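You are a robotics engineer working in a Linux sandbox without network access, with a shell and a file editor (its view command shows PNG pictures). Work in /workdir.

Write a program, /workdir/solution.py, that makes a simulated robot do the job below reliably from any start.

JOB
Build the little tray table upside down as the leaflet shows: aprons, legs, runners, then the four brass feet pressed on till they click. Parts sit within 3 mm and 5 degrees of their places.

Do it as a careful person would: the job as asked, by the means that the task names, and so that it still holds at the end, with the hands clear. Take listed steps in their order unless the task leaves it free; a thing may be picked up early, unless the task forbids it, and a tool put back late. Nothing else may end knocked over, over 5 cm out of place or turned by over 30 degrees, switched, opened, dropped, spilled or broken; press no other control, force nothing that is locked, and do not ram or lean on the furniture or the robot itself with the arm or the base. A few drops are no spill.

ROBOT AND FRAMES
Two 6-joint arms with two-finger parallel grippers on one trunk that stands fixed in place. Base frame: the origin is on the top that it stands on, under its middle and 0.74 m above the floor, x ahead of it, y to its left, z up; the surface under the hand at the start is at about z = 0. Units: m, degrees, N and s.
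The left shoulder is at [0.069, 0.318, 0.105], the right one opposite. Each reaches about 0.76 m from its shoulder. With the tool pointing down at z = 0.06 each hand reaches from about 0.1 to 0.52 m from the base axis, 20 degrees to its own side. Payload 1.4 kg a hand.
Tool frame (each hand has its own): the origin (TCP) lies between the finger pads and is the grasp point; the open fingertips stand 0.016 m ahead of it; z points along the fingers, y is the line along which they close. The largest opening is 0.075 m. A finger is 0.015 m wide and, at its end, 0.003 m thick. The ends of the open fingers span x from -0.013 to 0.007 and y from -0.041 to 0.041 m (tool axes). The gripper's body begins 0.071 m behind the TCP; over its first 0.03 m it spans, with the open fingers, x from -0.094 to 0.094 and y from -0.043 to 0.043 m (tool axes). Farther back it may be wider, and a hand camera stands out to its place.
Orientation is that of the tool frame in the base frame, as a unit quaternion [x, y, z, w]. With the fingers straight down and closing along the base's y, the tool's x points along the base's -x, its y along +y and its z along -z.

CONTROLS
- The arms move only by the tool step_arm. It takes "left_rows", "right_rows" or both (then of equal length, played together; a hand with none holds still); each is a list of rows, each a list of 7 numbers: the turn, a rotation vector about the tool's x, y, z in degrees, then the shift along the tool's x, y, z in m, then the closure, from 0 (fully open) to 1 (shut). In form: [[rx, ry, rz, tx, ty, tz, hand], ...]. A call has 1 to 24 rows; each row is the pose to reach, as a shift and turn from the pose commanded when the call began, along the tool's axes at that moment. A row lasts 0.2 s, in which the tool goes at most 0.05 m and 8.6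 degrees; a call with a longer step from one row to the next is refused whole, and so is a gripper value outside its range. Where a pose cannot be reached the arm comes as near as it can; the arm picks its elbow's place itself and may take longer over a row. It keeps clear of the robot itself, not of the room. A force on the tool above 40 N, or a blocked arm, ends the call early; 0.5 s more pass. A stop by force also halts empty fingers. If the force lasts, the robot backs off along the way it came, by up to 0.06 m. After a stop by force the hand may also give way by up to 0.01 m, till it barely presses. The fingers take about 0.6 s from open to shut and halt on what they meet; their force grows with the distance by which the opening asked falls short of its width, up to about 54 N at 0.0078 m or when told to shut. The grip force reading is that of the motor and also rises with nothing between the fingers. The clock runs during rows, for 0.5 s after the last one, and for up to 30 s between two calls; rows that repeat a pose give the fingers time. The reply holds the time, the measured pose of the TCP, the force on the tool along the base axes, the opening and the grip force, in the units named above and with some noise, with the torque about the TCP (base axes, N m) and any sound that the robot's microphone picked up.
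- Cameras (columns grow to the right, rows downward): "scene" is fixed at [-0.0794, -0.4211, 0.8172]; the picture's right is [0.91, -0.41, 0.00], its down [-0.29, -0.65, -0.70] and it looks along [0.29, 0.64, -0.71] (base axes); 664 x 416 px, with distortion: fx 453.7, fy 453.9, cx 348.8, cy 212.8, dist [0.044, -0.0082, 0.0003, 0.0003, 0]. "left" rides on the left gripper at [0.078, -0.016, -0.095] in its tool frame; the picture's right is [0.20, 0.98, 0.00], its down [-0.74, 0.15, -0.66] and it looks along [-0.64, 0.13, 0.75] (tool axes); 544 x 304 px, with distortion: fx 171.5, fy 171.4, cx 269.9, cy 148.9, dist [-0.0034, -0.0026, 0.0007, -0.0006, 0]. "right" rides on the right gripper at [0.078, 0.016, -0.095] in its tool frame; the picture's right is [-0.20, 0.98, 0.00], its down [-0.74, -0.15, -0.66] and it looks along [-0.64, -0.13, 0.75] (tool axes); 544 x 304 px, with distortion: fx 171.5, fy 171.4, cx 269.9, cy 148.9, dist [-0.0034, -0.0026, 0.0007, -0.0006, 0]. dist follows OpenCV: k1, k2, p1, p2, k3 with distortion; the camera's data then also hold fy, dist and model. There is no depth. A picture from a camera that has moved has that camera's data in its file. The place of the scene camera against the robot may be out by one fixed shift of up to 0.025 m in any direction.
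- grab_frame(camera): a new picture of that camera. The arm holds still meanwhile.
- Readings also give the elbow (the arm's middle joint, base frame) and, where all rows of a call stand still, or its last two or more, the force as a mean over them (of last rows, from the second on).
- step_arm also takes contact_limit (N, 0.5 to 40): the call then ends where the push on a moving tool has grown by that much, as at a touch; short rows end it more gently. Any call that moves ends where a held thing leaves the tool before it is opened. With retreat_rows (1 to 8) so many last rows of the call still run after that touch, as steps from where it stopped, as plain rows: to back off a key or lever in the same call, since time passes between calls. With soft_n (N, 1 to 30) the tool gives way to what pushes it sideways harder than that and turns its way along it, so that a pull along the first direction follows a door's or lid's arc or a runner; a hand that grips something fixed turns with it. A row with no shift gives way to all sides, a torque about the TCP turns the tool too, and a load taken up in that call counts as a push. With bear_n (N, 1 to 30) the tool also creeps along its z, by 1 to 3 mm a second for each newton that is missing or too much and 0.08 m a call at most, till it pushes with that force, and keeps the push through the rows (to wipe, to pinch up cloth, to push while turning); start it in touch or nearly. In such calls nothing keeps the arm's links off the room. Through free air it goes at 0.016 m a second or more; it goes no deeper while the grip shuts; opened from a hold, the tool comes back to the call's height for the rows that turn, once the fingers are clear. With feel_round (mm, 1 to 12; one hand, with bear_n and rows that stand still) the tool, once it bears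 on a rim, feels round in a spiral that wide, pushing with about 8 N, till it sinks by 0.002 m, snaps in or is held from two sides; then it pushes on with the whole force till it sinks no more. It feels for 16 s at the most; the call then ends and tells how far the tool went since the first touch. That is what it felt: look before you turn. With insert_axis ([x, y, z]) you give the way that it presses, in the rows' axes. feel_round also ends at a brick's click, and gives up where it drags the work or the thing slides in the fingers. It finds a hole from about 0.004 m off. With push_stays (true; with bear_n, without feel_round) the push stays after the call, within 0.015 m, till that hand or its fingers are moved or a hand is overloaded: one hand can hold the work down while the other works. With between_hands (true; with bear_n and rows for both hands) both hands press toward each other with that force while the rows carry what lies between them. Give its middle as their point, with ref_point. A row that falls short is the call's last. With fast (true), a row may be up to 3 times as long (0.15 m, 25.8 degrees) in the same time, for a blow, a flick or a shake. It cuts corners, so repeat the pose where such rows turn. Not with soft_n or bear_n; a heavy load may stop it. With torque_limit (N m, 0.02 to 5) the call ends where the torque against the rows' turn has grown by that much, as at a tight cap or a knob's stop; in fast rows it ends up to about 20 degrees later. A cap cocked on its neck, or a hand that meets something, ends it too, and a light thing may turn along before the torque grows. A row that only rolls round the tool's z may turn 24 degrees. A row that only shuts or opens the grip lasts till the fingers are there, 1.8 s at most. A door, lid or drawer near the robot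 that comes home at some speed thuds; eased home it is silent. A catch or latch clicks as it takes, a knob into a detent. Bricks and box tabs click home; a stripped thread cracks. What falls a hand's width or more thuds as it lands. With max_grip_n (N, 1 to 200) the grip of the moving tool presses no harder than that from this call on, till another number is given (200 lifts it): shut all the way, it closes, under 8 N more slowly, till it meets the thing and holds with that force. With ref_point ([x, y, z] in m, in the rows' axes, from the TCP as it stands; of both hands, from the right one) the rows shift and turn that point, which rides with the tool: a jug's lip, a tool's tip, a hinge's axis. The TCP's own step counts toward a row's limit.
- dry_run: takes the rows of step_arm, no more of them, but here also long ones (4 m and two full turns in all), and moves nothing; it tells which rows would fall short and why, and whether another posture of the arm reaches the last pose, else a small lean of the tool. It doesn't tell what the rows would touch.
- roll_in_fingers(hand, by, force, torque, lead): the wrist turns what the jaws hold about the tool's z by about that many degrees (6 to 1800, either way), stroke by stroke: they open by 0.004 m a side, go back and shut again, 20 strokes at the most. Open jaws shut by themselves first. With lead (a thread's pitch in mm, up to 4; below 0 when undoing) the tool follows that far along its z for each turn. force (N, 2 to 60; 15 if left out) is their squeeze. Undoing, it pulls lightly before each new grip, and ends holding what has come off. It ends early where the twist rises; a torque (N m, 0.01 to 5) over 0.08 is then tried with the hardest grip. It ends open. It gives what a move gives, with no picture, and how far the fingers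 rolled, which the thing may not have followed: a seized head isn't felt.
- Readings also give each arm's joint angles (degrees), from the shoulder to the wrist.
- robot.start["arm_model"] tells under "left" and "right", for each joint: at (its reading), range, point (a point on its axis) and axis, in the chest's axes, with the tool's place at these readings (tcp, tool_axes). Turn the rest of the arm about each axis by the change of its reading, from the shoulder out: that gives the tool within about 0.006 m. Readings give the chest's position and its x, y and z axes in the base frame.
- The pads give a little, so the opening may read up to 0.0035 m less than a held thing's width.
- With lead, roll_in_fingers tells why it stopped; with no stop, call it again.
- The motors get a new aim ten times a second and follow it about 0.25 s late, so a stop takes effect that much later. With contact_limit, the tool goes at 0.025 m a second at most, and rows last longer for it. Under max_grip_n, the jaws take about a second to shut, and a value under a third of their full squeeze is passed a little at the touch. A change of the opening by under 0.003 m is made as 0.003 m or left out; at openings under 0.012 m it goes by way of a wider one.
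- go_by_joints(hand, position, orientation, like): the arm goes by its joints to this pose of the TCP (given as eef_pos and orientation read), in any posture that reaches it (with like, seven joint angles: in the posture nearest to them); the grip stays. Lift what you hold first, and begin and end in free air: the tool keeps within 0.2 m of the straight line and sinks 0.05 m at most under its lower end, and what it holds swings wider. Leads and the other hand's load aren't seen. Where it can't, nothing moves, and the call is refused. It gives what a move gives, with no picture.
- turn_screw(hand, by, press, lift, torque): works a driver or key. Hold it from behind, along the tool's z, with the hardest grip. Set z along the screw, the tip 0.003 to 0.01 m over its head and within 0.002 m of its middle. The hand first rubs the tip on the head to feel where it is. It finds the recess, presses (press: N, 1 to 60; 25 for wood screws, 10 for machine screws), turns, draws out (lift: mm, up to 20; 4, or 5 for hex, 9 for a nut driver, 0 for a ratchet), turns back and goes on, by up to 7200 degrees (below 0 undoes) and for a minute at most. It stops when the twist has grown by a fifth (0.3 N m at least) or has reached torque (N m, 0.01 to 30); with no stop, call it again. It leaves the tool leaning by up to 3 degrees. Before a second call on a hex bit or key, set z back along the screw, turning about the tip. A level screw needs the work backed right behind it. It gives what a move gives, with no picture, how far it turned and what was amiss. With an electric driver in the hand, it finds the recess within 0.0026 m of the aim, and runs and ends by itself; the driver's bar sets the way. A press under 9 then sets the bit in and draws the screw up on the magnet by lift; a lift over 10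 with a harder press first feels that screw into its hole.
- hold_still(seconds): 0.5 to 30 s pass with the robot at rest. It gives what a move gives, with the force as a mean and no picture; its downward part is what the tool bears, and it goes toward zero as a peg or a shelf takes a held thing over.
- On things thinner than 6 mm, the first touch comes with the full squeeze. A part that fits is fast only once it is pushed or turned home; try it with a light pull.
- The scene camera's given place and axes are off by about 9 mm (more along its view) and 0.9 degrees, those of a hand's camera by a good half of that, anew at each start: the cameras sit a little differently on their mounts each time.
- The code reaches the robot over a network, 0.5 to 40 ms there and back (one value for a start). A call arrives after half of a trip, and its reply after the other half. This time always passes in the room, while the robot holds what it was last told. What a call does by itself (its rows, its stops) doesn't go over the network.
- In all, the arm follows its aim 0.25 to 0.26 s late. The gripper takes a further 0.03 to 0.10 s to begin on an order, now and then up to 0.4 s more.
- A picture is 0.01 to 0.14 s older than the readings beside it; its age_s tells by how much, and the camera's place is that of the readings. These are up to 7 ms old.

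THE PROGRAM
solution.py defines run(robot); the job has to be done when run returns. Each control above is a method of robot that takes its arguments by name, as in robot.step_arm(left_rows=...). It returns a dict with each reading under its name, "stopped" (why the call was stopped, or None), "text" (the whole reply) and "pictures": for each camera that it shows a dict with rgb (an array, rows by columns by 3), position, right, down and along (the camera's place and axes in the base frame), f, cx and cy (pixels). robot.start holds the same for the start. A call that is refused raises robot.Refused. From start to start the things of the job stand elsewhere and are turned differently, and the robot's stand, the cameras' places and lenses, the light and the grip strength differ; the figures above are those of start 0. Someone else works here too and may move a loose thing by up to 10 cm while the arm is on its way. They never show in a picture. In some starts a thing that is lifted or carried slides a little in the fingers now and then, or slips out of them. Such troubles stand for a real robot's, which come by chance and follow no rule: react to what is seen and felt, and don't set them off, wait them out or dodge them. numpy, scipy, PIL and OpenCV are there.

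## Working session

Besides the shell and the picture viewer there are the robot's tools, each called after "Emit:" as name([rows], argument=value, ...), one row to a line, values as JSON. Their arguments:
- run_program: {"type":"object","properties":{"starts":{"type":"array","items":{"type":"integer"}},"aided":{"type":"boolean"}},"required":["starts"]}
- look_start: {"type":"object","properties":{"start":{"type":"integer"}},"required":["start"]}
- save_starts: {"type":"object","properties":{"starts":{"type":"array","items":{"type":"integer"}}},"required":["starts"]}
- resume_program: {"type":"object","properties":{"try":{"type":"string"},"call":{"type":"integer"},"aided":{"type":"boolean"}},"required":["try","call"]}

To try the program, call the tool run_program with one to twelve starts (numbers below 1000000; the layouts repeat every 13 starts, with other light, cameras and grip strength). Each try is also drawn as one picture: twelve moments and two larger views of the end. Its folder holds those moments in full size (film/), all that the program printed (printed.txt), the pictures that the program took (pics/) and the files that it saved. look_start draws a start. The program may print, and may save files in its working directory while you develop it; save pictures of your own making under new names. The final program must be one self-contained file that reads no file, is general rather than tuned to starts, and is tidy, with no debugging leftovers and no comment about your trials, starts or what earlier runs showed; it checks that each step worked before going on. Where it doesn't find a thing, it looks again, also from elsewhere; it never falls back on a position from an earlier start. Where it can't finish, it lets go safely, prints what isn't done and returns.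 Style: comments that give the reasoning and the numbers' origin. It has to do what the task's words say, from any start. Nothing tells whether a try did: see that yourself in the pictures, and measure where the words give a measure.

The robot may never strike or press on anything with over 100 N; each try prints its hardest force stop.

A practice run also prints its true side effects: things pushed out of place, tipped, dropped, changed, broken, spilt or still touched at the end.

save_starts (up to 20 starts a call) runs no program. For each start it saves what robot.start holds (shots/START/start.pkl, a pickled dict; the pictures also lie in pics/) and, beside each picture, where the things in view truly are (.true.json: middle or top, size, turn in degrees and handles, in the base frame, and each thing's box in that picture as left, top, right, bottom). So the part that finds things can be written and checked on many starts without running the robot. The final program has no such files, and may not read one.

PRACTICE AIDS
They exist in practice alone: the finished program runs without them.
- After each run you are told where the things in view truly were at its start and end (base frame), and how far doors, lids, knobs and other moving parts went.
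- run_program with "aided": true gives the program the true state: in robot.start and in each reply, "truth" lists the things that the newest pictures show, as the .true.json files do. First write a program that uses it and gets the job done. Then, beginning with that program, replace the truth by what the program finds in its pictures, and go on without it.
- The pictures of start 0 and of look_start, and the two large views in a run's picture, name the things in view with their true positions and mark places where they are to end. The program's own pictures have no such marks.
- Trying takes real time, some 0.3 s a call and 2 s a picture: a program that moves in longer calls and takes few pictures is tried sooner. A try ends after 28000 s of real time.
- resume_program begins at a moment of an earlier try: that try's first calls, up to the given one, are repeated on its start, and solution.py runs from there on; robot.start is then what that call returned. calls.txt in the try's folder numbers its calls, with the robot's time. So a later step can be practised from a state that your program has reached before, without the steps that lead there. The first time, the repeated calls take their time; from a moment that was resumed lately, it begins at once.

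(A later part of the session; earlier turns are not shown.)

```bash
cd /workdir && wc -l src/* dev/*.py && cat src/a_geometry.py src/b_shapes.py
```

```text
   180 src/a_geometry.py
   186 src/b_shapes.py
   170 src/c_vision.py
   217 src/d_filter.py
   245 src/e_motion.py
    65 src/g_plan.py
   256 src/h_work.py
    64 dev/base.py
    13 dev/c1.py
    29 dev/c2.py
    18 dev/c3.py
     9 dev/c4.py
     9 dev/crop.py
    13 dev/div.py
    30 dev/e1.py
    58 dev/e2.py
    39 dev/e3.py
    38 dev/e4.py
     7 dev/ed.py
     8 dev/f1.py
    13 dev/f2.py
    25 dev/fake.py
    19 dev/kin0.py
    12 dev/l1.py
     7 dev/l2.py
    76 dev/lib.py
    57 dev/m1.py
    49 dev/m2.py
    32 dev/m3.py
    35 dev/m4.py
    10 dev/m5.py
    11 dev/m6.py
    10 dev/m7.py
    10 dev/mont.py
     7 dev/n1.py
    30 dev/n2.py
    18 dev/n3.py
    46 dev/n4.py
    11 dev/n5.py
    14 dev/n6.py
    39 dev/n7.py
    32 dev/p1.py
    14 dev/r1.py
    17 dev/r2.py
    43 dev/rec.py
    29 dev/s1.py
    21 dev/show.py
     8 dev/t.py
    17 dev/t1.py
     7 dev/t2.py
    27 dev/t3.py
    41 dev/t4.py
   139 dev/v1.py
    19 dev/x1.py
    49 dev/x2.py
    11 dev/x3.py
    31 dev/y1.py
    14 dev/y2.py
    18 dev/y3.py
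    20 dev/y4.py
    19 dev/y5.py
    12 dev/y6.py
  2773 total
"""Build the little tray table upside down: aprons, legs, runners, feet.

The joint readings are off by up to 2 cm while the parts fit to 0.6 mm, so everything is measured
with the hand cameras.  Outline models of the parts are fitted to the pictures, and one Kalman
filter keeps the poses of the parts together with the errors of both arms.  A part is picked by
sight, measured in the fingers, lined up over its place by sight and eased in with a small wiggle.

Units: m, rad.  Poses are 4 x 4 matrices; small changes of a pose are twists (turn, shift).
"""
import itertools

import cv2
import numpy as np
from scipy.spatial.transform import Rotation

DEG, MM = np.pi / 180, 1e-3
X, Y, Z = 0, 1, 2
UP = np.array([0.0, 0.0, 1.0])


# ------------------------------------------------------------------------------------ geometry

def turn(axis, angle):
    """The pose(s) turned by angle about a coordinate axis."""
    angle = np.asarray(angle, float)
    T = np.zeros(angle.shape + (4, 4)) + np.eye(4)
    i, j = (axis + 1) % 3, (axis + 2) % 3
    T[..., i, i] = T[..., j, j] = np.cos(angle)
    T[..., j, i] = np.sin(angle)
    T[..., i, j] = -np.sin(angle)
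    return T


def shift(x=0.0, y=0.0, z=0.0):
    """The pose(s) shifted along the coordinate axes."""
    T = np.zeros(np.broadcast(x, y, z).shape + (4, 4)) + np.eye(4)
    T[..., 0, 3], T[..., 1, 3], T[..., 2, 3] = x, y, z
    return T


def inv(T):
    U = T.copy()
    U[..., :3, :3] = np.swapaxes(T[..., :3, :3], -1, -2)
    U[..., :3, 3:] = -U[..., :3, :3] @ T[..., :3, 3:]
    return U


def carry(T, points):
    """Points (n x 3) of a frame, as seen from outside when the frame has the pose(s) T."""
    return points @ np.swapaxes(T[..., :3, :3], -1, -2) + T[..., None, :3, 3]


def delta(twist_):
    T = shift(*twist_[3:])
    T[:3, :3] = cv2.Rodrigues(np.array(twist_[:3], float))[0]
    return T


def twist(T):
    return np.r_[cv2.Rodrigues(np.array(T[:3, :3]))[0].ravel(), T[:3, 3]]


def adjoint(T):
    """Takes a twist in the frame T to the same twist in the outer frame."""
    A = np.zeros((6, 6))
    A[:3, :3] = A[3:, 3:] = T[:3, :3]
    A[3:, :3] = np.cross(T[:3, 3], T[:3, :3].T).T
    return A


def spread(degrees, millimetres):
    """The covariance of a twist with these standard deviations (one or three of each)."""
    return np.diag(np.r_[np.multiply(degrees, [DEG] * 3), np.multiply(millimetres, [MM] * 3)] ** 2)


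def norm(v):
    return np.linalg.norm(v, axis=-1)


def unit(v):
    return v / (norm(v)[..., None] + 1e-12)


def grid(*axes):
    """All combinations of the given values, one to a row."""
    return np.stack(np.meshgrid(*axes, indexing="ij"), -1).reshape(-1, len(axes)).astype(float)


class Boxes:
    """Boxes in space, each a pose and its three half sizes."""

    def __init__(self, boxes):
        self.boxes = boxes
        self.into = inv(np.array([pose for pose, _ in boxes]).reshape(-1, 4, 4))
        self.half = np.array([half for _, half in boxes]).reshape(-1, 1, 3)

    def distance(self, points):
        """From each box (first axis) to each point; below zero inside it."""
        d = np.abs(carry(self.into, points.reshape(-1, 3))) - self.half
        x, y, z = np.moveaxis(d, -1, 0)
        outside = np.sqrt(np.maximum(x, 0) ** 2 + np.maximum(y, 0) ** 2 + np.maximum(z, 0) ** 2)
        return (outside + np.minimum(np.maximum(np.maximum(x, y), z), 0)).reshape(len(d), *points.shape[:-1])

    def near(self, balls, reach):
        """Those of the boxes that may come within reach of these balls (centre and radius)."""
        points = balls.reshape(-1, 4)[:, :3]
        cells = np.unique(np.rint(points / 0.04).astype(np.int16).copy().view("i2,i2,i2")).view(np.int16)
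        close = self.distance(cells.reshape(-1, 3) * 0.04).min(1) < reach + 0.035 + balls[..., 3].max()
        return Boxes([box for box, keep in zip(self.boxes, close) if keep])

    def hide(self, eye, points, grow):
        """Which points have a box, grown on all sides, between them and the eye."""
        start = carry(self.into, eye[None])
        way = carry(self.into, points) - start + 1e-12
        a, b = (-self.half - grow - start) / way, (self.half + grow - start) / way
        enter, leave = np.minimum(a, b).max(-1), np.maximum(a, b).min(-1)
        return ((enter < leave) & (enter < 1) & (leave > 0)).any(0)


# ---------------------------------------------------------------------------------- kinematics
# The six joints are counted alike for both arms: swing, shoulder, elbow, wrist pitch, wrist roll
# and spin.  Link lengths and ranges are those of robot.start["arm_model"].

SIDES = {"left": 1, "right": -1}
UPPER_ARM, FOREARM, WRIST = 0.264, (0.245, 0.06), 0.074
FINGERS_DOWN = turn(Y, np.pi)
FLANGE_TO_TOOL = FINGERS_DOWN @ shift(0.044, 0, 0.1663)
LINKS = [np.eye(4), shift(0.02), shift(z=UPPER_ARM) @ turn(Y, -np.pi / 2),
         shift(FOREARM[0], 0, FOREARM[1]) @ turn(Y, -np.pi / 2), shift(z=-WRIST), np.eye(4)]
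JOINT_AXES = [Z, Y, Y, Y, X, Z]
# The ranges, cut down to where the arm is neither stretched nor folded nor pointing backward.
LOWEST = np.array([-115, -55, 37, -86, -70, -116]) * DEG
HIGHEST = np.array([115, 85, 165, 86, 70, 116]) * DEG


def arm_base(side):
    return shift(0.06, 0.3 * SIDES[side], 0.105)


def chain(base, q):
    """The frames of the six joints and of the tool for joint angles q (... x 6)."""
    frames, T = [], base
    for k in range(6):
        T = T @ LINKS[k] @ turn(JOINT_AXES[k], q[..., k])
        frames.append(T)
    return frames + [T @ FLANGE_TO_TOOL]


def solve(base, tool):
    """The joint angles for tool pose(s), elbow up.  Out of reach they are out of range."""
    flange = inv(base) @ tool @ inv(FLANGE_TO_TOOL)
    x, y, z = np.moveaxis(flange[..., :3, 3], -1, 0)
    swing = np.arctan2(y, x)
    R = turn(Z, -swing) @ flange
    pitch = np.arctan2(R[..., 0, 2], R[..., 2, 2])
    roll = np.arcsin(np.clip(-R[..., 1, 2], -1, 1))
    spin = np.arctan2(R[..., 1, 0], R[..., 1, 1])
    out, up = np.hypot(x, y) - 0.02 + WRIST * np.sin(pitch), z + WRIST * np.cos(pitch)
    d, a, b = np.hypot(out, up), UPPER_ARM, np.hypot(*FOREARM)
    shoulder = np.arctan2(out, up) - np.arccos(np.clip((d * d + a * a - b * b) / (2 * a * d), -1, 1))
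    elbow = np.arccos(np.clip((d * d - a * a - b * b) / (2 * a * b), -1, 1)) + np.arctan2(FOREARM[1], FOREARM[0])
    return np.stack([swing, shoulder, elbow, pitch + np.pi - shoulder - elbow, roll, spin], -1)


def joint_twists(frames):
    """The twist (in the base frame, 6 x 6, a column each) that one radian of each joint gives."""
    axes = np.array([T[:3, axis] for T, axis in zip(frames, JOINT_AXES)])
    points = np.array([T[:3, 3] for T in frames[:6]])
    return np.vstack([axes.T, np.cross(points, axes).T])


def weight_torques(frames):
    """What the arm's weight does to each joint (N m); the masses are rough, only the form counts."""
    twists, torques = joint_twists(frames), np.zeros(6)
    for link, kg, point in ((1, 1.3, (0, 0, 0.13)), (2, 1.4, (0.16, 0, 0.04)), (5, 1.0, (0, 0, -0.046))):
        x, y, _ = carry(frames[link], np.array([point]))[0]
        torques[:link + 1] -= 9.81 * kg * (twists[0] * y - twists[1] * x + twists[5])[:link + 1]
    return torques


# -------------------------------------------------------------------------------------- shapes
# All sizes were measured from close pictures of the parts.  A part's origin is the middle of its
# underside, x runs along it (for a leg, along its slot) and z is up as it will sit in the table.

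# How log(red, green, blue) changes on stepping over an edge, out of the thing.
OFF_DARK_WOOD = (-0.5, 0.9, 0.0)
OFF_YELLOW = (0.0, -1.0, 1.0)
OFF_SHADE = (0.6, 0.4, 0.0)
ANY_CHANGE = (0.0, 0.0, 0.0)


class Shape:
    """A thing's edges as sample points (for fitting) and its bulk as boxes (for hiding and hitting)."""

    def __init__(self, name, colour, step=3 * MM):
        self.name, self.colour, self.step = name, np.array(colour), step
        self.boxes, self.cores = [], []      # cores lie inside it and hide its own far edges
        self.sharp = np.zeros((0, 5, 3))     # point, direction, the two faces' normals, colour rule
        self.smooth = np.zeros((0, 2))       # radius and height on a round shaft along z

    def box(self, half_x, half_y, low, high):
        self.boxes.append((shift(z=(low + high) / 2), (half_x, half_y, (high - low) / 2)))

    def edge(self, a, b, face, other_face, colour=None):
        """A straight edge between two faces.  With a colour rule of its own it is a hollow's rim."""
        a, b = np.array(a, float), np.array(b, float)
        count = max(1, int(norm(b - a) / self.step))
        rule = ANY_CHANGE if colour is None else colour
        rows = [[a + (b - a) * (k + 0.5) / count, unit(b - a), face, other_face, rule] for k in range(count)]
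        self.sharp = np.concatenate([self.sharp, rows])

    def loop(self, corners, height, face, hollow=False):
        """The level edges round a polygon that is listed counterclockwise."""
        corners = [np.array([x, y, height]) for x, y in corners]
        for a, b in zip(corners, corners[1:] + corners[:1]):
            wall = np.cross(unit(b - a), UP)
            self.edge(a, b, face * UP, wall, OFF_SHADE if hollow else None)

    def ring(self, radius, height, face, x=0.0, count=16, hollow=False):
        # The sides of a polygon drawn round the circle touch it at their middles.
        angles = np.arange(count) * 2 * np.pi / count
        radius /= np.cos(np.pi / count)
        self.loop(list(zip(x + radius * np.cos(angles), radius * np.sin(angles))), height, face, hollow)

    def posts(self, half_x, half_y, low, high):
        for sx, sy in grid((1, -1), (1, -1)):
            self.edge((sx * half_x, sy * half_y, low), (sx * half_x, sy * half_y, high), (sx, 0, 0), (0, sy, 0))

    def edges(self, eye):
        """Points, directions, outward normals and colour rules of the edges that face the eye."""
        point, along, face, other, rule = np.moveaxis(self.sharp, 1, 0)
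        sight = unit(eye - point)
        a, b = (sight * face).sum(1), (sight * other).sum(1)
        rim = rule.any(1)
        front, back = np.maximum(a, b), np.minimum(a, b)
        # A face seen almost edge-on is too thin for its inner edge to be told from the outer one.
        seen = np.where(rim, a > 0.15, (front > 0) & ((back <= 0) | (back > 0.1)))
        outward = np.where(rim[:, None], other, face + other)
        rule = np.where((~rim & (back <= 0))[:, None], self.colour, rule)
        found = [np.stack([point, along, outward, rule], 1)[seen]]
        radius, height = self.smooth.T
        off_axis = np.hypot(eye[X], eye[Y])
        if len(radius) and off_axis > 3 * radius.max():
            for side in (1, -1):
                angle = np.arctan2(eye[Y], eye[X]) + side * np.arccos(radius / off_axis)
                out = np.c_[np.cos(angle), np.sin(angle), 0 * angle]
                found.append(np.stack([out * radius[:, None] + UP * height[:, None],
                                       0 * out + UP, out, 0 * out + self.colour], 1))
        return np.concatenate(found)


def rectangle(half_x, half_y, x=0.0, y=0.0):
    return [(x + half_x, y - half_y), (x + half_x, y + half_y), (x - half_x, y + half_y), (x - half_x, y - half_y)]


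TOP_HEIGHT, GROOVE_DEPTH = 0.018, 0.007
APRON_HEIGHT, LEG_SHOULDER, LEG_HEIGHT, RUNNER_HEIGHT, FOOT_HEIGHT = 0.032, 0.096, 0.117, 0.012, 0.013
LEG_X, LEG_Y, SHORT_APRON_X = 0.082, 0.066, 0.108       # the places in the top's frame


def top_shape():
    shape = Shape("top", OFF_DARK_WOOD)
    shape.box(0.13, 0.095, 0, TOP_HEIGHT)
    half = [(0.13, -0.08), (0.13, 0.08), (0.115, 0.095), (-0.115, 0.095)]
    outline = half + [(-x, -y) for x, y in half]
    shape.loop(outline, TOP_HEIGHT, 1)
    groove, pocket = 0.0046, 0.0117
    near, far = LEG_X - pocket, LEG_X + pocket
    half = [(near, -groove), (near, -pocket), (far, -pocket), (far, -groove), (0.1006, -groove)]
    half += [(x, -y) for x, y in half[::-1]]
    for side in (1, -1):
        shape.loop([(s * x, s * y + side * LEG_Y) for s in (1, -1) for x, y in half], TOP_HEIGHT, 1, hollow=True)
        shape.loop(rectangle(groove, 0.0586, x=side * SHORT_APRON_X), TOP_HEIGHT, 1, hollow=True)
    return shape


def apron_shape(name, half_length, scallop):
    """A board whose upper edge has three scallops of that length between two flat ends."""
    shape, half = Shape(name, OFF_YELLOW, 2.5 * MM), 0.004
    shape.box(half_length, half, 0, APRON_HEIGHT)
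    shape.loop(rectangle(half_length, half), 0, -1)
    shape.posts(half_length, half, 0, APRON_HEIGHT)
    x = np.arange(0.5, 15.1) / 10
    profile = np.c_[x * scallop, 0.028 - np.where(x < 0.5, 0.006, 0.004) * np.abs(np.cos(np.pi * x))]
    profile = np.r_[profile, [(1.5 * scallop + 0.002, APRON_HEIGHT), (half_length, APRON_HEIGHT)]]
    for end in (1, -1):
        for (xa, za), (xb, zb) in zip(profile, profile[1:]):
            for side in (1, -1):
                shape.edge((end * xa, side * half, za), (end * xb, side * half, zb),
                           unit(np.array([end * (za - zb), 0, xb - xa])), (0, side, 0))
        for x, face in ((half_length, (end, 0, 0)), (profile[-2, 0], (-0.9 * end, 0, 0.45))):
            shape.edge((end * x, -half, APRON_HEIGHT), (end * x, half, APRON_HEIGHT), UP, face)
        shape.cores.append((shift(end * (half_length + profile[-2, 0]) / 2, 0, 0.016),
                            ((half_length - profile[-2, 0]) / 2 - MM, half - MM / 2, 0.015)))
    return shape


def leg_shape():
    shape, half, slot, block = Shape("leg", OFF_DARK_WOOD, 2.5 * MM), 0.011, 0.0046, 0.043
    shape.box(half, half, 0, block)
    shape.box(0.009, 0.009, block, LEG_SHOULDER)
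    shape.box(0.005, 0.005, LEG_SHOULDER, LEG_HEIGHT)
    shape.cores = [(shift(z=z) @ turn(Z, angle), (r, r, h)) for angle in np.array([0, 30, 60]) * DEG
                   for z, r, h in ((0.069, 0.006, 0.026), (0.105, 0.003, 0.0105))]
    shape.posts(half, half, 0, block)
    shape.loop(rectangle(half, half), block, 1)
    for side in (1, -1):
        shape.edge((-half, side * half, 0), (half, side * half, 0), -UP, (0, side, 0))
        for end in (1, -1):
            x, y = end * half, side * slot
            shape.edge((x, y, 0), (x, side * half, 0), -UP, (end, 0, 0))
            shape.edge((x, y, 0), (x, y, 0.032), (end, 0, 0), (0, -side, 0))
    shape.ring(0.009, LEG_SHOULDER, 1)
    shape.ring(0.0042, LEG_HEIGHT - 0.0006, 1, count=10)        # the middle of the peg's chamfer
    shape.smooth = np.array([(0.009, z * MM) for z in (50, 53, 56, 59, 69, 72, 75, 78, 88, 91, 93)]
                            + [(0.0048, z * MM) for z in range(99, 115, 2)])
    return shape


def runner_shape():
    shape = Shape("runner", OFF_YELLOW)
    shape.box(0.088, 0.012, 0, RUNNER_HEIGHT)
    shape.posts(0.088, 0.012, 0, RUNNER_HEIGHT)
    for height, face in ((0, -1), (RUNNER_HEIGHT, 1)):
        shape.loop(rectangle(0.088, 0.012), height, face)
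        for end in (1, -1):
            shape.ring(0.0058, height, face, x=end * LEG_Y, count=20, hollow=True)
    return shape


def foot_shape():
    shape = Shape("foot", OFF_YELLOW)
    shape.box(0.009, 0.009, 0, FOOT_HEIGHT)
    shape.ring(0.009, 0, -1, count=24)
    shape.ring(0.0086, FOOT_HEIGHT - 0.0004, 1, count=24)       # the middle of the rounded edge
    shape.smooth = np.array([(0.009, z * MM) for z in (1.5, 3.5, 5.5, 7.5, 9.5)])
    return shape


def fingers_shape(width):
    """The outline of the open fingers as the hand's own camera sees it, in the tool frame."""
    shape = Shape("fingers", OFF_SHADE)
    outer = [(5.8, 3.05, 14.8), (5.9, 7.7, -11.6), (5.8, 21.3, -43.9)]
    inner = [(2.0, 0.1, 16.1), (-5.6, 0.2, 16.0), (-18.4, 0.1, 1.5), (-55.9, 2.7, -39.5)]
    for side, (line, out) in itertools.product((1, -1), ((outer, 1), (inner, -1))):
        line = (np.array(line) * MM + (0, width / 2, 0)) * (1, side, 1)
        for a, b in zip(line, line[1:]):
            shape.edge(a, b, (1, 0, 0), (0, side * out, 0), OFF_SHADE)
    return shape


def gripper_hulls(width):
    """Convex pieces that together cover the gripper in its camera's picture."""
    tip = [(6, 0, 16), (6, 3, 16), (-6, 0, 16), (-6, 3, 16)]
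    knee = [(6, 0, -12), (6, 8, -12), (-31, 0, -12)]
    root = [(6, 0, -48), (6, 24, -48), (6, 24, -69), (6, 0, -69), (-83, 2, -69)]
    hulls = [grid((-0.09, 0.007), (-0.05, 0.05), (-0.0605, -0.11))]
    for side, piece in itertools.product((1, -1), (tip + knee, knee + root)):
        hulls.append((np.array(piece) * MM + (0, width / 2, 0)) * (1, side, 1))
    return hulls


TOP, LEG, RUNNER, FOOT = top_shape(), leg_shape(), runner_shape(), foot_shape()
LONG_APRON, SHORT_APRON = apron_shape("long apron", 0.1, 0.0427), apron_shape("short apron", 0.058, 0.028)
```

```bash
cd /workdir && cat src/c_vision.py src/d_filter.py
```

```text
# ------------------------------------------------------------------------------ fitting outlines

EDGE_STEP = 0.08        # a step in log colour that is as likely an edge as grain
EDGE_ERROR = 0.6        # px; well above the scatter of single points, since neighbours err alike


class View:
    """A hand camera's picture, with the joint angles and the opening at which it was taken."""

    def __init__(self, picture, arm, width):
        self.arm, self.width = arm, width
        self.lens = (picture["f"], picture["fy"], picture["cx"], picture["cy"], *picture["dist"][:4])
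        self.q = solve(arm_base(arm.side), camera_pose(picture) @ inv(arm.nominal_mount))
        self.rgb = cv2.GaussianBlur(np.asarray(picture["rgb"], np.float32), (0, 0), 0.6)
        self.open = np.zeros(self.rgb.shape[:2], np.uint8)
        self.open[2:-2, 2:-2] = 1

    def mask_gripper(self):
        covered = np.zeros_like(self.open)
        for hull in gripper_hulls(self.width):
            pixels = self.project(carry(inv(self.arm.mount()), hull))
            cv2.fillConvexPoly(covered, cv2.convexHull(np.rint(pixels).astype(np.int32)), 1)
        self.open[cv2.dilate(covered, np.ones((5, 5))) > 0] = 0

    def project(self, points):
        f, fy, cx, cy, k1, k2, p1, p2 = self.lens
        depth = np.maximum(points[..., 2], 1e-3)
        x, y = points[..., 0] / depth, points[..., 1] / depth
        r = np.minimum(x * x + y * y, 4)
        radial = 1 + k1 * r + k2 * r * r
        return np.stack([f * (x * radial + 2 * p1 * x * y + p2 * (r + 2 * x * x)) + cx,
                         fy * (y * radial + p1 * (r + 2 * y * y) + 2 * p2 * x * y) + cy], -1)

    def shows(self, pixels):
        rows, columns = self.open.shape
        return self.open[np.clip(pixels[..., 1] + 0.5, 0, rows - 1).astype(int),
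                         np.clip(pixels[..., 0] + 0.5, 0, columns - 1).astype(int)] > 0

    def colours(self, pixels):
        return cv2.remap(self.rgb, pixels.astype(np.float32), None, cv2.INTER_LINEAR,
                         borderMode=cv2.BORDER_REPLICATE)


def camera_pose(picture):
    u, _, v = np.linalg.svd(np.array([picture["right"], picture["down"], picture["along"]]).T)
    T = shift(*picture["position"])
    T[:3, :3] = u @ v
    return T


class Outline:
    """A shape's edge points as they fall in a view when it has the pose T in the camera's frame."""

    def __init__(self, view, shape, T, hiders):
        eye = inv(T)[:3, 3]
        point, along, outward, rule = np.moveaxis(shape.edges(eye), 1, 0)
        seen = carry(T, point)
        pixel = view.project(seen)
        keep = (seen[:, 2] > 0.02) & view.shows(pixel) & ~hiders.hide(np.zeros(3), seen, 1.8 * MM)
        keep &= ~Boxes(shape.cores).hide(eye, point, 0)
        point, along, outward, seen = point[keep], along[keep], outward[keep], seen[keep]
        self.view, self.pixel, self.rule = view, pixel[keep], rule[keep]
        rate = np.stack([view.project(seen + T[:3, k] * 1e-5) - self.pixel for k in range(3)], -1) * 1e5
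        normal = unit(np.einsum("nij,nj->ni", rate, along))[:, ::-1] * (1, -1)
        slope = np.einsum("ni,nij->nj", normal, rate)
        sign = np.where((slope * outward).sum(1) < 0, -1, 1)[:, None]
        self.normal = normal * sign
        self.jacobian = np.c_[np.cross(point, slope), slope] * sign     # px outward for a twist

    def __len__(self):
        return len(self.pixel)

    def scan(self, reach):
        """Across each point: offsets in half pixels, colours there, edge strength, and what is in sight."""
        offsets = np.arange(-reach - 1, reach + 1.01, 0.5)
        pixels = self.pixel[:, None] + self.normal[:, None] * offsets[:, None]
        aside = self.normal[:, None, ::-1] * (1, -1)
        colour = sum(self.view.colours(pixels + k * aside) for k in (-1, 0, 1)) / 3
        log = np.log(colour + 8)
        step = log[:, 4:] - log[:, :-4]
        # An edge that isn't of the expected colour still counts a little: glare hides colours.
        ruled = self.rule.any(1)[:, None]
        strength = np.maximum(np.einsum("nsk,nk->ns", step, self.rule), norm(step) * np.where(ruled, 0.1, 0.3))
        return offsets[2:-2], colour, strength, self.view.shows(pixels[:, 2:-2])

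    def nearest_edges(self, reach):
        """The offset to the best edge within reach of each point, to a fraction of a pixel, and its weight."""
        offsets, colour, strength, _ = self.scan(reach + 1)
        # Blur is symmetric in light, not in grey levels; the power 1.5 leaves the least bias.
        light = colour ** 1.5
        slope = norm(light[:, 3:-1] - light[:, 1:-3])
        strength = strength * peaks(slope)
        best = np.clip((strength * np.exp(-(offsets / reach) ** 2)).argmax(1), 1, len(offsets) - 2)
        rows = np.arange(len(self))
        before, at, after = (slope[rows, best + k] for k in (-1, 0, 1))
        between = np.clip((before - after) / (2 * (before - 2 * at + after) - 1e-9), -0.6, 0.6)
        return offsets[best] + 0.5 * between, belief(strength[rows, best])


def peaks(values):
    found = np.zeros(values.shape, bool)
    found[:, 1:-1] = (values[:, 1:-1] >= values[:, 2:]) & (values[:, 1:-1] > values[:, :-2])
    return found


def belief(strength):
    return strength ** 2 / (strength ** 2 + EDGE_STEP ** 2)


def search(outline, expected, cov, rng):
    """The twist that lays most of the outline on edges, by hill climbing from many draws of the prior."""
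    J, information = outline.jacobian, np.linalg.inv(cov)
    reach = int(np.clip(3 * np.sqrt(np.median(((J @ cov) * J).sum(1))) + 3, 4, 45))
    offsets, _, strength, in_sight = outline.scan(reach)
    strength = strength * peaks(strength) * in_sight
    best = np.argsort(-strength, 1)[:, :8]
    weight, place = belief(np.take_along_axis(strength, best, 1)), offsets[best]
    draws = expected + rng.standard_normal((160, 6)) @ np.linalg.cholesky(cov).T
    draws[0] = 0
    products, rows = (J[:, :, None] * J[:, None]).reshape(-1, 36), np.arange(len(J))
    for blur in [b for b in (4, 2, 1) if b <= reach / 2]:
        pull = weight[:, None] * np.exp(-0.5 * ((offsets[:, None] - place[:, None]) / blur) ** 2)
        goal, pull = np.take_along_axis(place, pull.argmax(2), 1), pull.max(2)
        pull[:, [0, -1]] = 0
        for step in range(5):
            at = np.clip(np.rint((draws @ J.T + reach) * 2), 0, 4 * reach).astype(int)
            w = pull[rows, at] * 0.3 / blur ** 2
            if step < 4:
                pulled = (w * goal[rows, at]) @ J + information @ expected
                draws = np.linalg.solve((w @ products).reshape(-1, 6, 6) + information, pulled[..., None])[..., 0]
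        off = draws - expected
        score = 0.3 * (pull[rows, at] + 0.3 * ~in_sight[rows, at]).sum(1) - 0.5 * ((off @ information) * off).sum(1)
        draws = draws[np.argsort(-score)[:len(draws) // 2]]
    return draws[0]


class Fit:
    """A shape fitted to a view, starting from the pose expected in the camera's frame and its covariance."""

    FEWEST_POINTS = 12

    def __init__(self, view, shape, expected, cov, hiders):
        self.pose, self.points, self.quality, self.surprise, self.merit = expected, 0, 0.0, 0.0, 0.0
        cov = cov + spread(0.01, 0.01)
        rng, information = np.random.default_rng(0), np.linalg.inv(cov)
        for reach in (None, None, None, 2, 2, 1.5):
            outline = Outline(view, shape, self.pose, hiders)
            if len(outline) < self.FEWEST_POINTS:
                return
            J, back = outline.jacobian, twist(inv(self.pose) @ expected)
            if reach is None:
                if np.median(((J @ cov) * J).sum(1)) > 0.5 ** 2:
                    self.pose = self.pose @ delta(search(outline, back, cov, rng))
                continue
            offset, weight = outline.nearest_edges(reach)
            x = np.zeros(6)
            for tolerance in (0.6 * reach, 0.4 * reach, 0.5, 0.4):
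                w = weight / (1 + ((offset - J @ x) / tolerance) ** 2) ** 2 / EDGE_ERROR ** 2
                self.information = (J.T * w) @ J
                x = np.linalg.solve(self.information + information, (J.T * w) @ offset + information @ back)
            self.pose = self.pose @ delta(x)
        self.outline, self.support = outline, weight * (np.abs(offset - J @ x) < 0.8)
        # Edges within a thing show only where the light happens to set them off, so they count less.
        self.points = len(outline)
        self.quality = np.average(self.support, weights=np.where(outline.rule.any(1), 1, 0.25))
        self.change = twist(inv(expected) @ self.pose)
        self.surprise = np.sqrt(self.change @ information @ self.change)
        self.merit = self.quality - 0.005 * self.surprise ** 2


# ---------------------------------------------------------------------------------- the filter

class Filter:
    """One Kalman filter over everything.  Each owner keeps its own mean and a block of the covariance."""

    def __init__(self):
        self.cov, self.owners = np.zeros((0, 0)), []

    def join(self, owner, cov):
        start, count = len(self.cov), len(cov)
        self.cov = np.pad(self.cov, (0, count))
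        owner.block = slice(start, start + count)
        self.cov[owner.block, owner.block] = cov
        self.owners.append(owner)

    def leave(self, owner):
        start, count = owner.block.start, owner.block.stop - owner.block.start
        self.cov = np.delete(np.delete(self.cov, owner.block, 0), owner.block, 1)
        self.owners.remove(owner)
        for other in self.owners:
            if other.block.start > start:
                other.block = slice(other.block.start - count, other.block.stop - count)

    def recast(self, owner, J, cov):
        """The owner's error becomes J times the present state, and a new part of this covariance."""
        self.cov[owner.block] = J @ self.cov
        self.cov[:, owner.block] = self.cov @ J.T
        self.loosen(owner, cov)

    def loosen(self, owner, cov):
        self.cov[owner.block, owner.block] += cov

    def rows(self, *blocks):
        """A Jacobian over the whole state from (owner, its columns) pairs."""
        J = np.zeros((6, len(self.cov)))
        for owner, columns in blocks:
            J[:, owner.block] += columns
        return J

    def update(self, J, expected_cov, change, information):
        """Take in a fit that moved by change from a prior of expected_cov and added this information."""
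        gain = self.cov @ J.T
        step = gain @ np.linalg.solve(expected_cov, change)
        self.cov -= gain @ np.linalg.solve(np.eye(6) + information @ expected_cov, information) @ gain.T
        self.cov = (self.cov + self.cov.T) / 2
        for owner in self.owners:
            owner.correct(step[owner.block])


class Thing:
    """Something with a pose: on the bench (no parent), set in the top, or in a hand."""

    def __init__(self, shape, pose, parent=None):
        self.shape, self.local, self.parent = shape, pose, parent

    def correct(self, step):
        self.local = self.local @ delta(step)

    @property
    def pose(self):
        return self.local if self.parent is None else self.parent.pose @ self.local

    def boxes(self, frame=np.eye(4)):
        pose = frame @ self.pose
        return [(pose @ centre, half) for centre, half in self.shape.boxes]


class ArmModel:
    """Where an arm truly is, given its readings.

    Its errors are: offsets of the joints, the stand of its base, the camera's seat on the gripper,
    bending under its weight, and play in the gears, which changes with every move.  Their likely
    sizes were measured on this kind of arm, with its camera against things of known place.
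    """

    OFFSET, STAND, SEAT, BEND, PLAY = (slice(6 * k, 6 * k + 6) for k in range(5))
    PLAY_SIZE = np.array([0.11, 0.03, 0.03, 0.04, 0.05, 0.09]) * DEG

    def __init__(self, side, nominal_mount):
        self.side, self.nominal_mount = side, nominal_mount
        self.errors = np.zeros(30)
        self.errors[self.STAND][Y] = -0.85 * DEG
        self.errors[self.BEND] = np.array([0, 0.03, 0.05, 0.65, 0.9, 0]) * DEG      # for each N m
        self.q = self.seen_at = np.zeros(6)

    def prior(self):
        return np.diag(np.r_[(np.array([0.6, 0.6, 0.6, 2.5, 1.7, 2.2]) * DEG) ** 2,
                             np.diag(spread(0.35, (11, 3.5, 2.5))), np.diag(spread(0.4, 4.5)),
                             (np.array([0, 0.05, 0.05, 0.3, 0.4, 0]) * DEG) ** 2, self.PLAY_SIZE ** 2])

    def correct(self, step):
        self.errors = self.errors + step

    def base(self):
        return arm_base(self.side) @ delta(self.errors[self.STAND])

    def mount(self):
        return delta(self.errors[self.SEAT]) @ self.nominal_mount

    def misreading(self, q):
        """True joint angles less the read ones."""
        torques = weight_torques(chain(arm_base(self.side), q))
        return self.errors[self.OFFSET] + self.errors[self.BEND] * torques + self.errors[self.PLAY]

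    def tool(self, q):
        return chain(self.base(), q + self.misreading(q))[-1]

    @property
    def pose(self):
        return self.tool(self.q)

    def joints_for(self, tool):
        """The readings at which the tool truly has this pose."""
        true = solve(self.base(), tool)
        return true - self.misreading(true - self.errors[self.OFFSET])

    def camera(self, q):
        """The camera's pose and the twists (base frame) that the arm's errors give it."""
        frames = chain(self.base(), q + self.misreading(q))
        joints = joint_twists(frames)
        columns = np.hstack([joints, adjoint(self.base()), adjoint(frames[-1]),
                             joints * weight_torques(frames), joints])
        return frames[-1] @ self.mount(), columns


class Scene:
    """The arms and the things, and how a picture corrects them."""

    # No picture is trusted beyond this: lenses and models have errors of their own.
    FLOOR = spread(0.03, 0.05)

    def __init__(self, arms):
        self.filter, self.arms, self.things = Filter(), arms, []
        for arm in arms:
            self.filter.join(arm, arm.prior())

    def add(self, shape, pose, cov, parent=None):
        thing = Thing(shape, pose, parent)
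        self.filter.join(thing, cov)
        self.things.append(thing)
        return thing

    def remove(self, thing):
        self.filter.leave(thing)
        self.things.remove(thing)

    def attach(self, thing, parent, kept=np.eye(6), cov=0.0):
        """Hand a thing over to another parent.  Of its error there, kept stays and cov is added."""
        J = self.rows(thing, 1) + self.rows(parent, -1)
        J = kept @ adjoint(inv(thing.pose)) @ J
        thing.local, thing.parent = inv(parent.pose) @ thing.pose if parent else thing.pose, parent
        self.filter.recast(thing, J, cov)

    def rows(self, owner, sign):
        """The twist (base frame) that the filter's errors give to a thing or to an arm's tool."""
        if owner is None:
            return 0.0
        if isinstance(owner, Thing):
            return self.filter.rows((owner, sign * adjoint(owner.pose))) + self.rows(owner.parent, sign)
        columns = owner.camera(owner.q)[1]
        columns[:, owner.SEAT] = 0
        return self.filter.rows((owner, sign * columns))

    def begin(self, view):
        """Before a new view: the play is partly forgotten, the more so the farther the arm has moved."""
        arm, cov = view.arm, self.filter.cov
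        kept = 0.8 * np.exp(-np.abs(view.q - arm.seen_at).max() / (10 * DEG))
        play = np.arange(arm.block.start, arm.block.stop)[arm.PLAY]
        cov[play] *= kept
        cov[:, play] *= kept
        cov[play, play] += (1 - kept ** 2) * arm.PLAY_SIZE ** 2
        arm.errors[arm.PLAY] *= kept
        arm.seen_at = view.q

    def expect(self, view, thing):
        """The thing's pose in the camera's frame and its Jacobian over the filter's state."""
        arm = view.arm
        blocks = [(thing, np.eye(6))] if thing in self.things else []
        if thing.parent is arm:
            columns = np.zeros((6, len(arm.errors)))
            columns[:, arm.SEAT] = -adjoint(inv(thing.local))
            return inv(arm.mount()) @ thing.local, self.filter.rows(*blocks, (arm, columns))
        camera, columns = arm.camera(view.q)
        if isinstance(thing.parent, Thing):
            blocks.append((thing.parent, adjoint(inv(thing.local))))
        return inv(camera) @ thing.pose, self.filter.rows(*blocks, (arm, -adjoint(inv(thing.pose)) @ columns))

    def hiders(self, view, thing):
        into = inv(view.arm.camera(view.q)[0])
        return Boxes([box for other in self.things if other is not thing for box in other.boxes(into)])

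    def fit(self, view, thing, extra=0.0):
        """Fit without believing it yet; extra is the covariance of a move that the thing may have made."""
        expected, J = self.expect(view, thing)
        cov = J @ self.filter.cov @ J.T + self.FLOOR + extra
        fit = Fit(view, thing.shape, expected, cov, self.hiders(view, thing))
        fit.thing, fit.rows, fit.cov, fit.extra = thing, J, cov, extra
        return fit

    def believe(self, fit):
        if np.any(fit.extra):
            self.filter.loosen(fit.thing, fit.extra)
        self.filter.update(fit.rows, fit.cov, fit.change, fit.information)

    def observe(self, view, thing, move=None, quality=0.4, only_moves=False):
        """Fit the thing and believe the fit if it is good.  A move is assumed only if it fits clearly better."""
        fit = self.fit(view, thing)
        if move is not None and fit.merit < 0.85:
            moved = self.fit(view, thing, move)
            if moved.merit > fit.merit + 0.1:
                fit = moved
        fit.good = fit.quality >= quality and fit.surprise < 6
        if fit.good and (fit.extra is move or not only_moves):
            self.believe(fit)
        return fit
```

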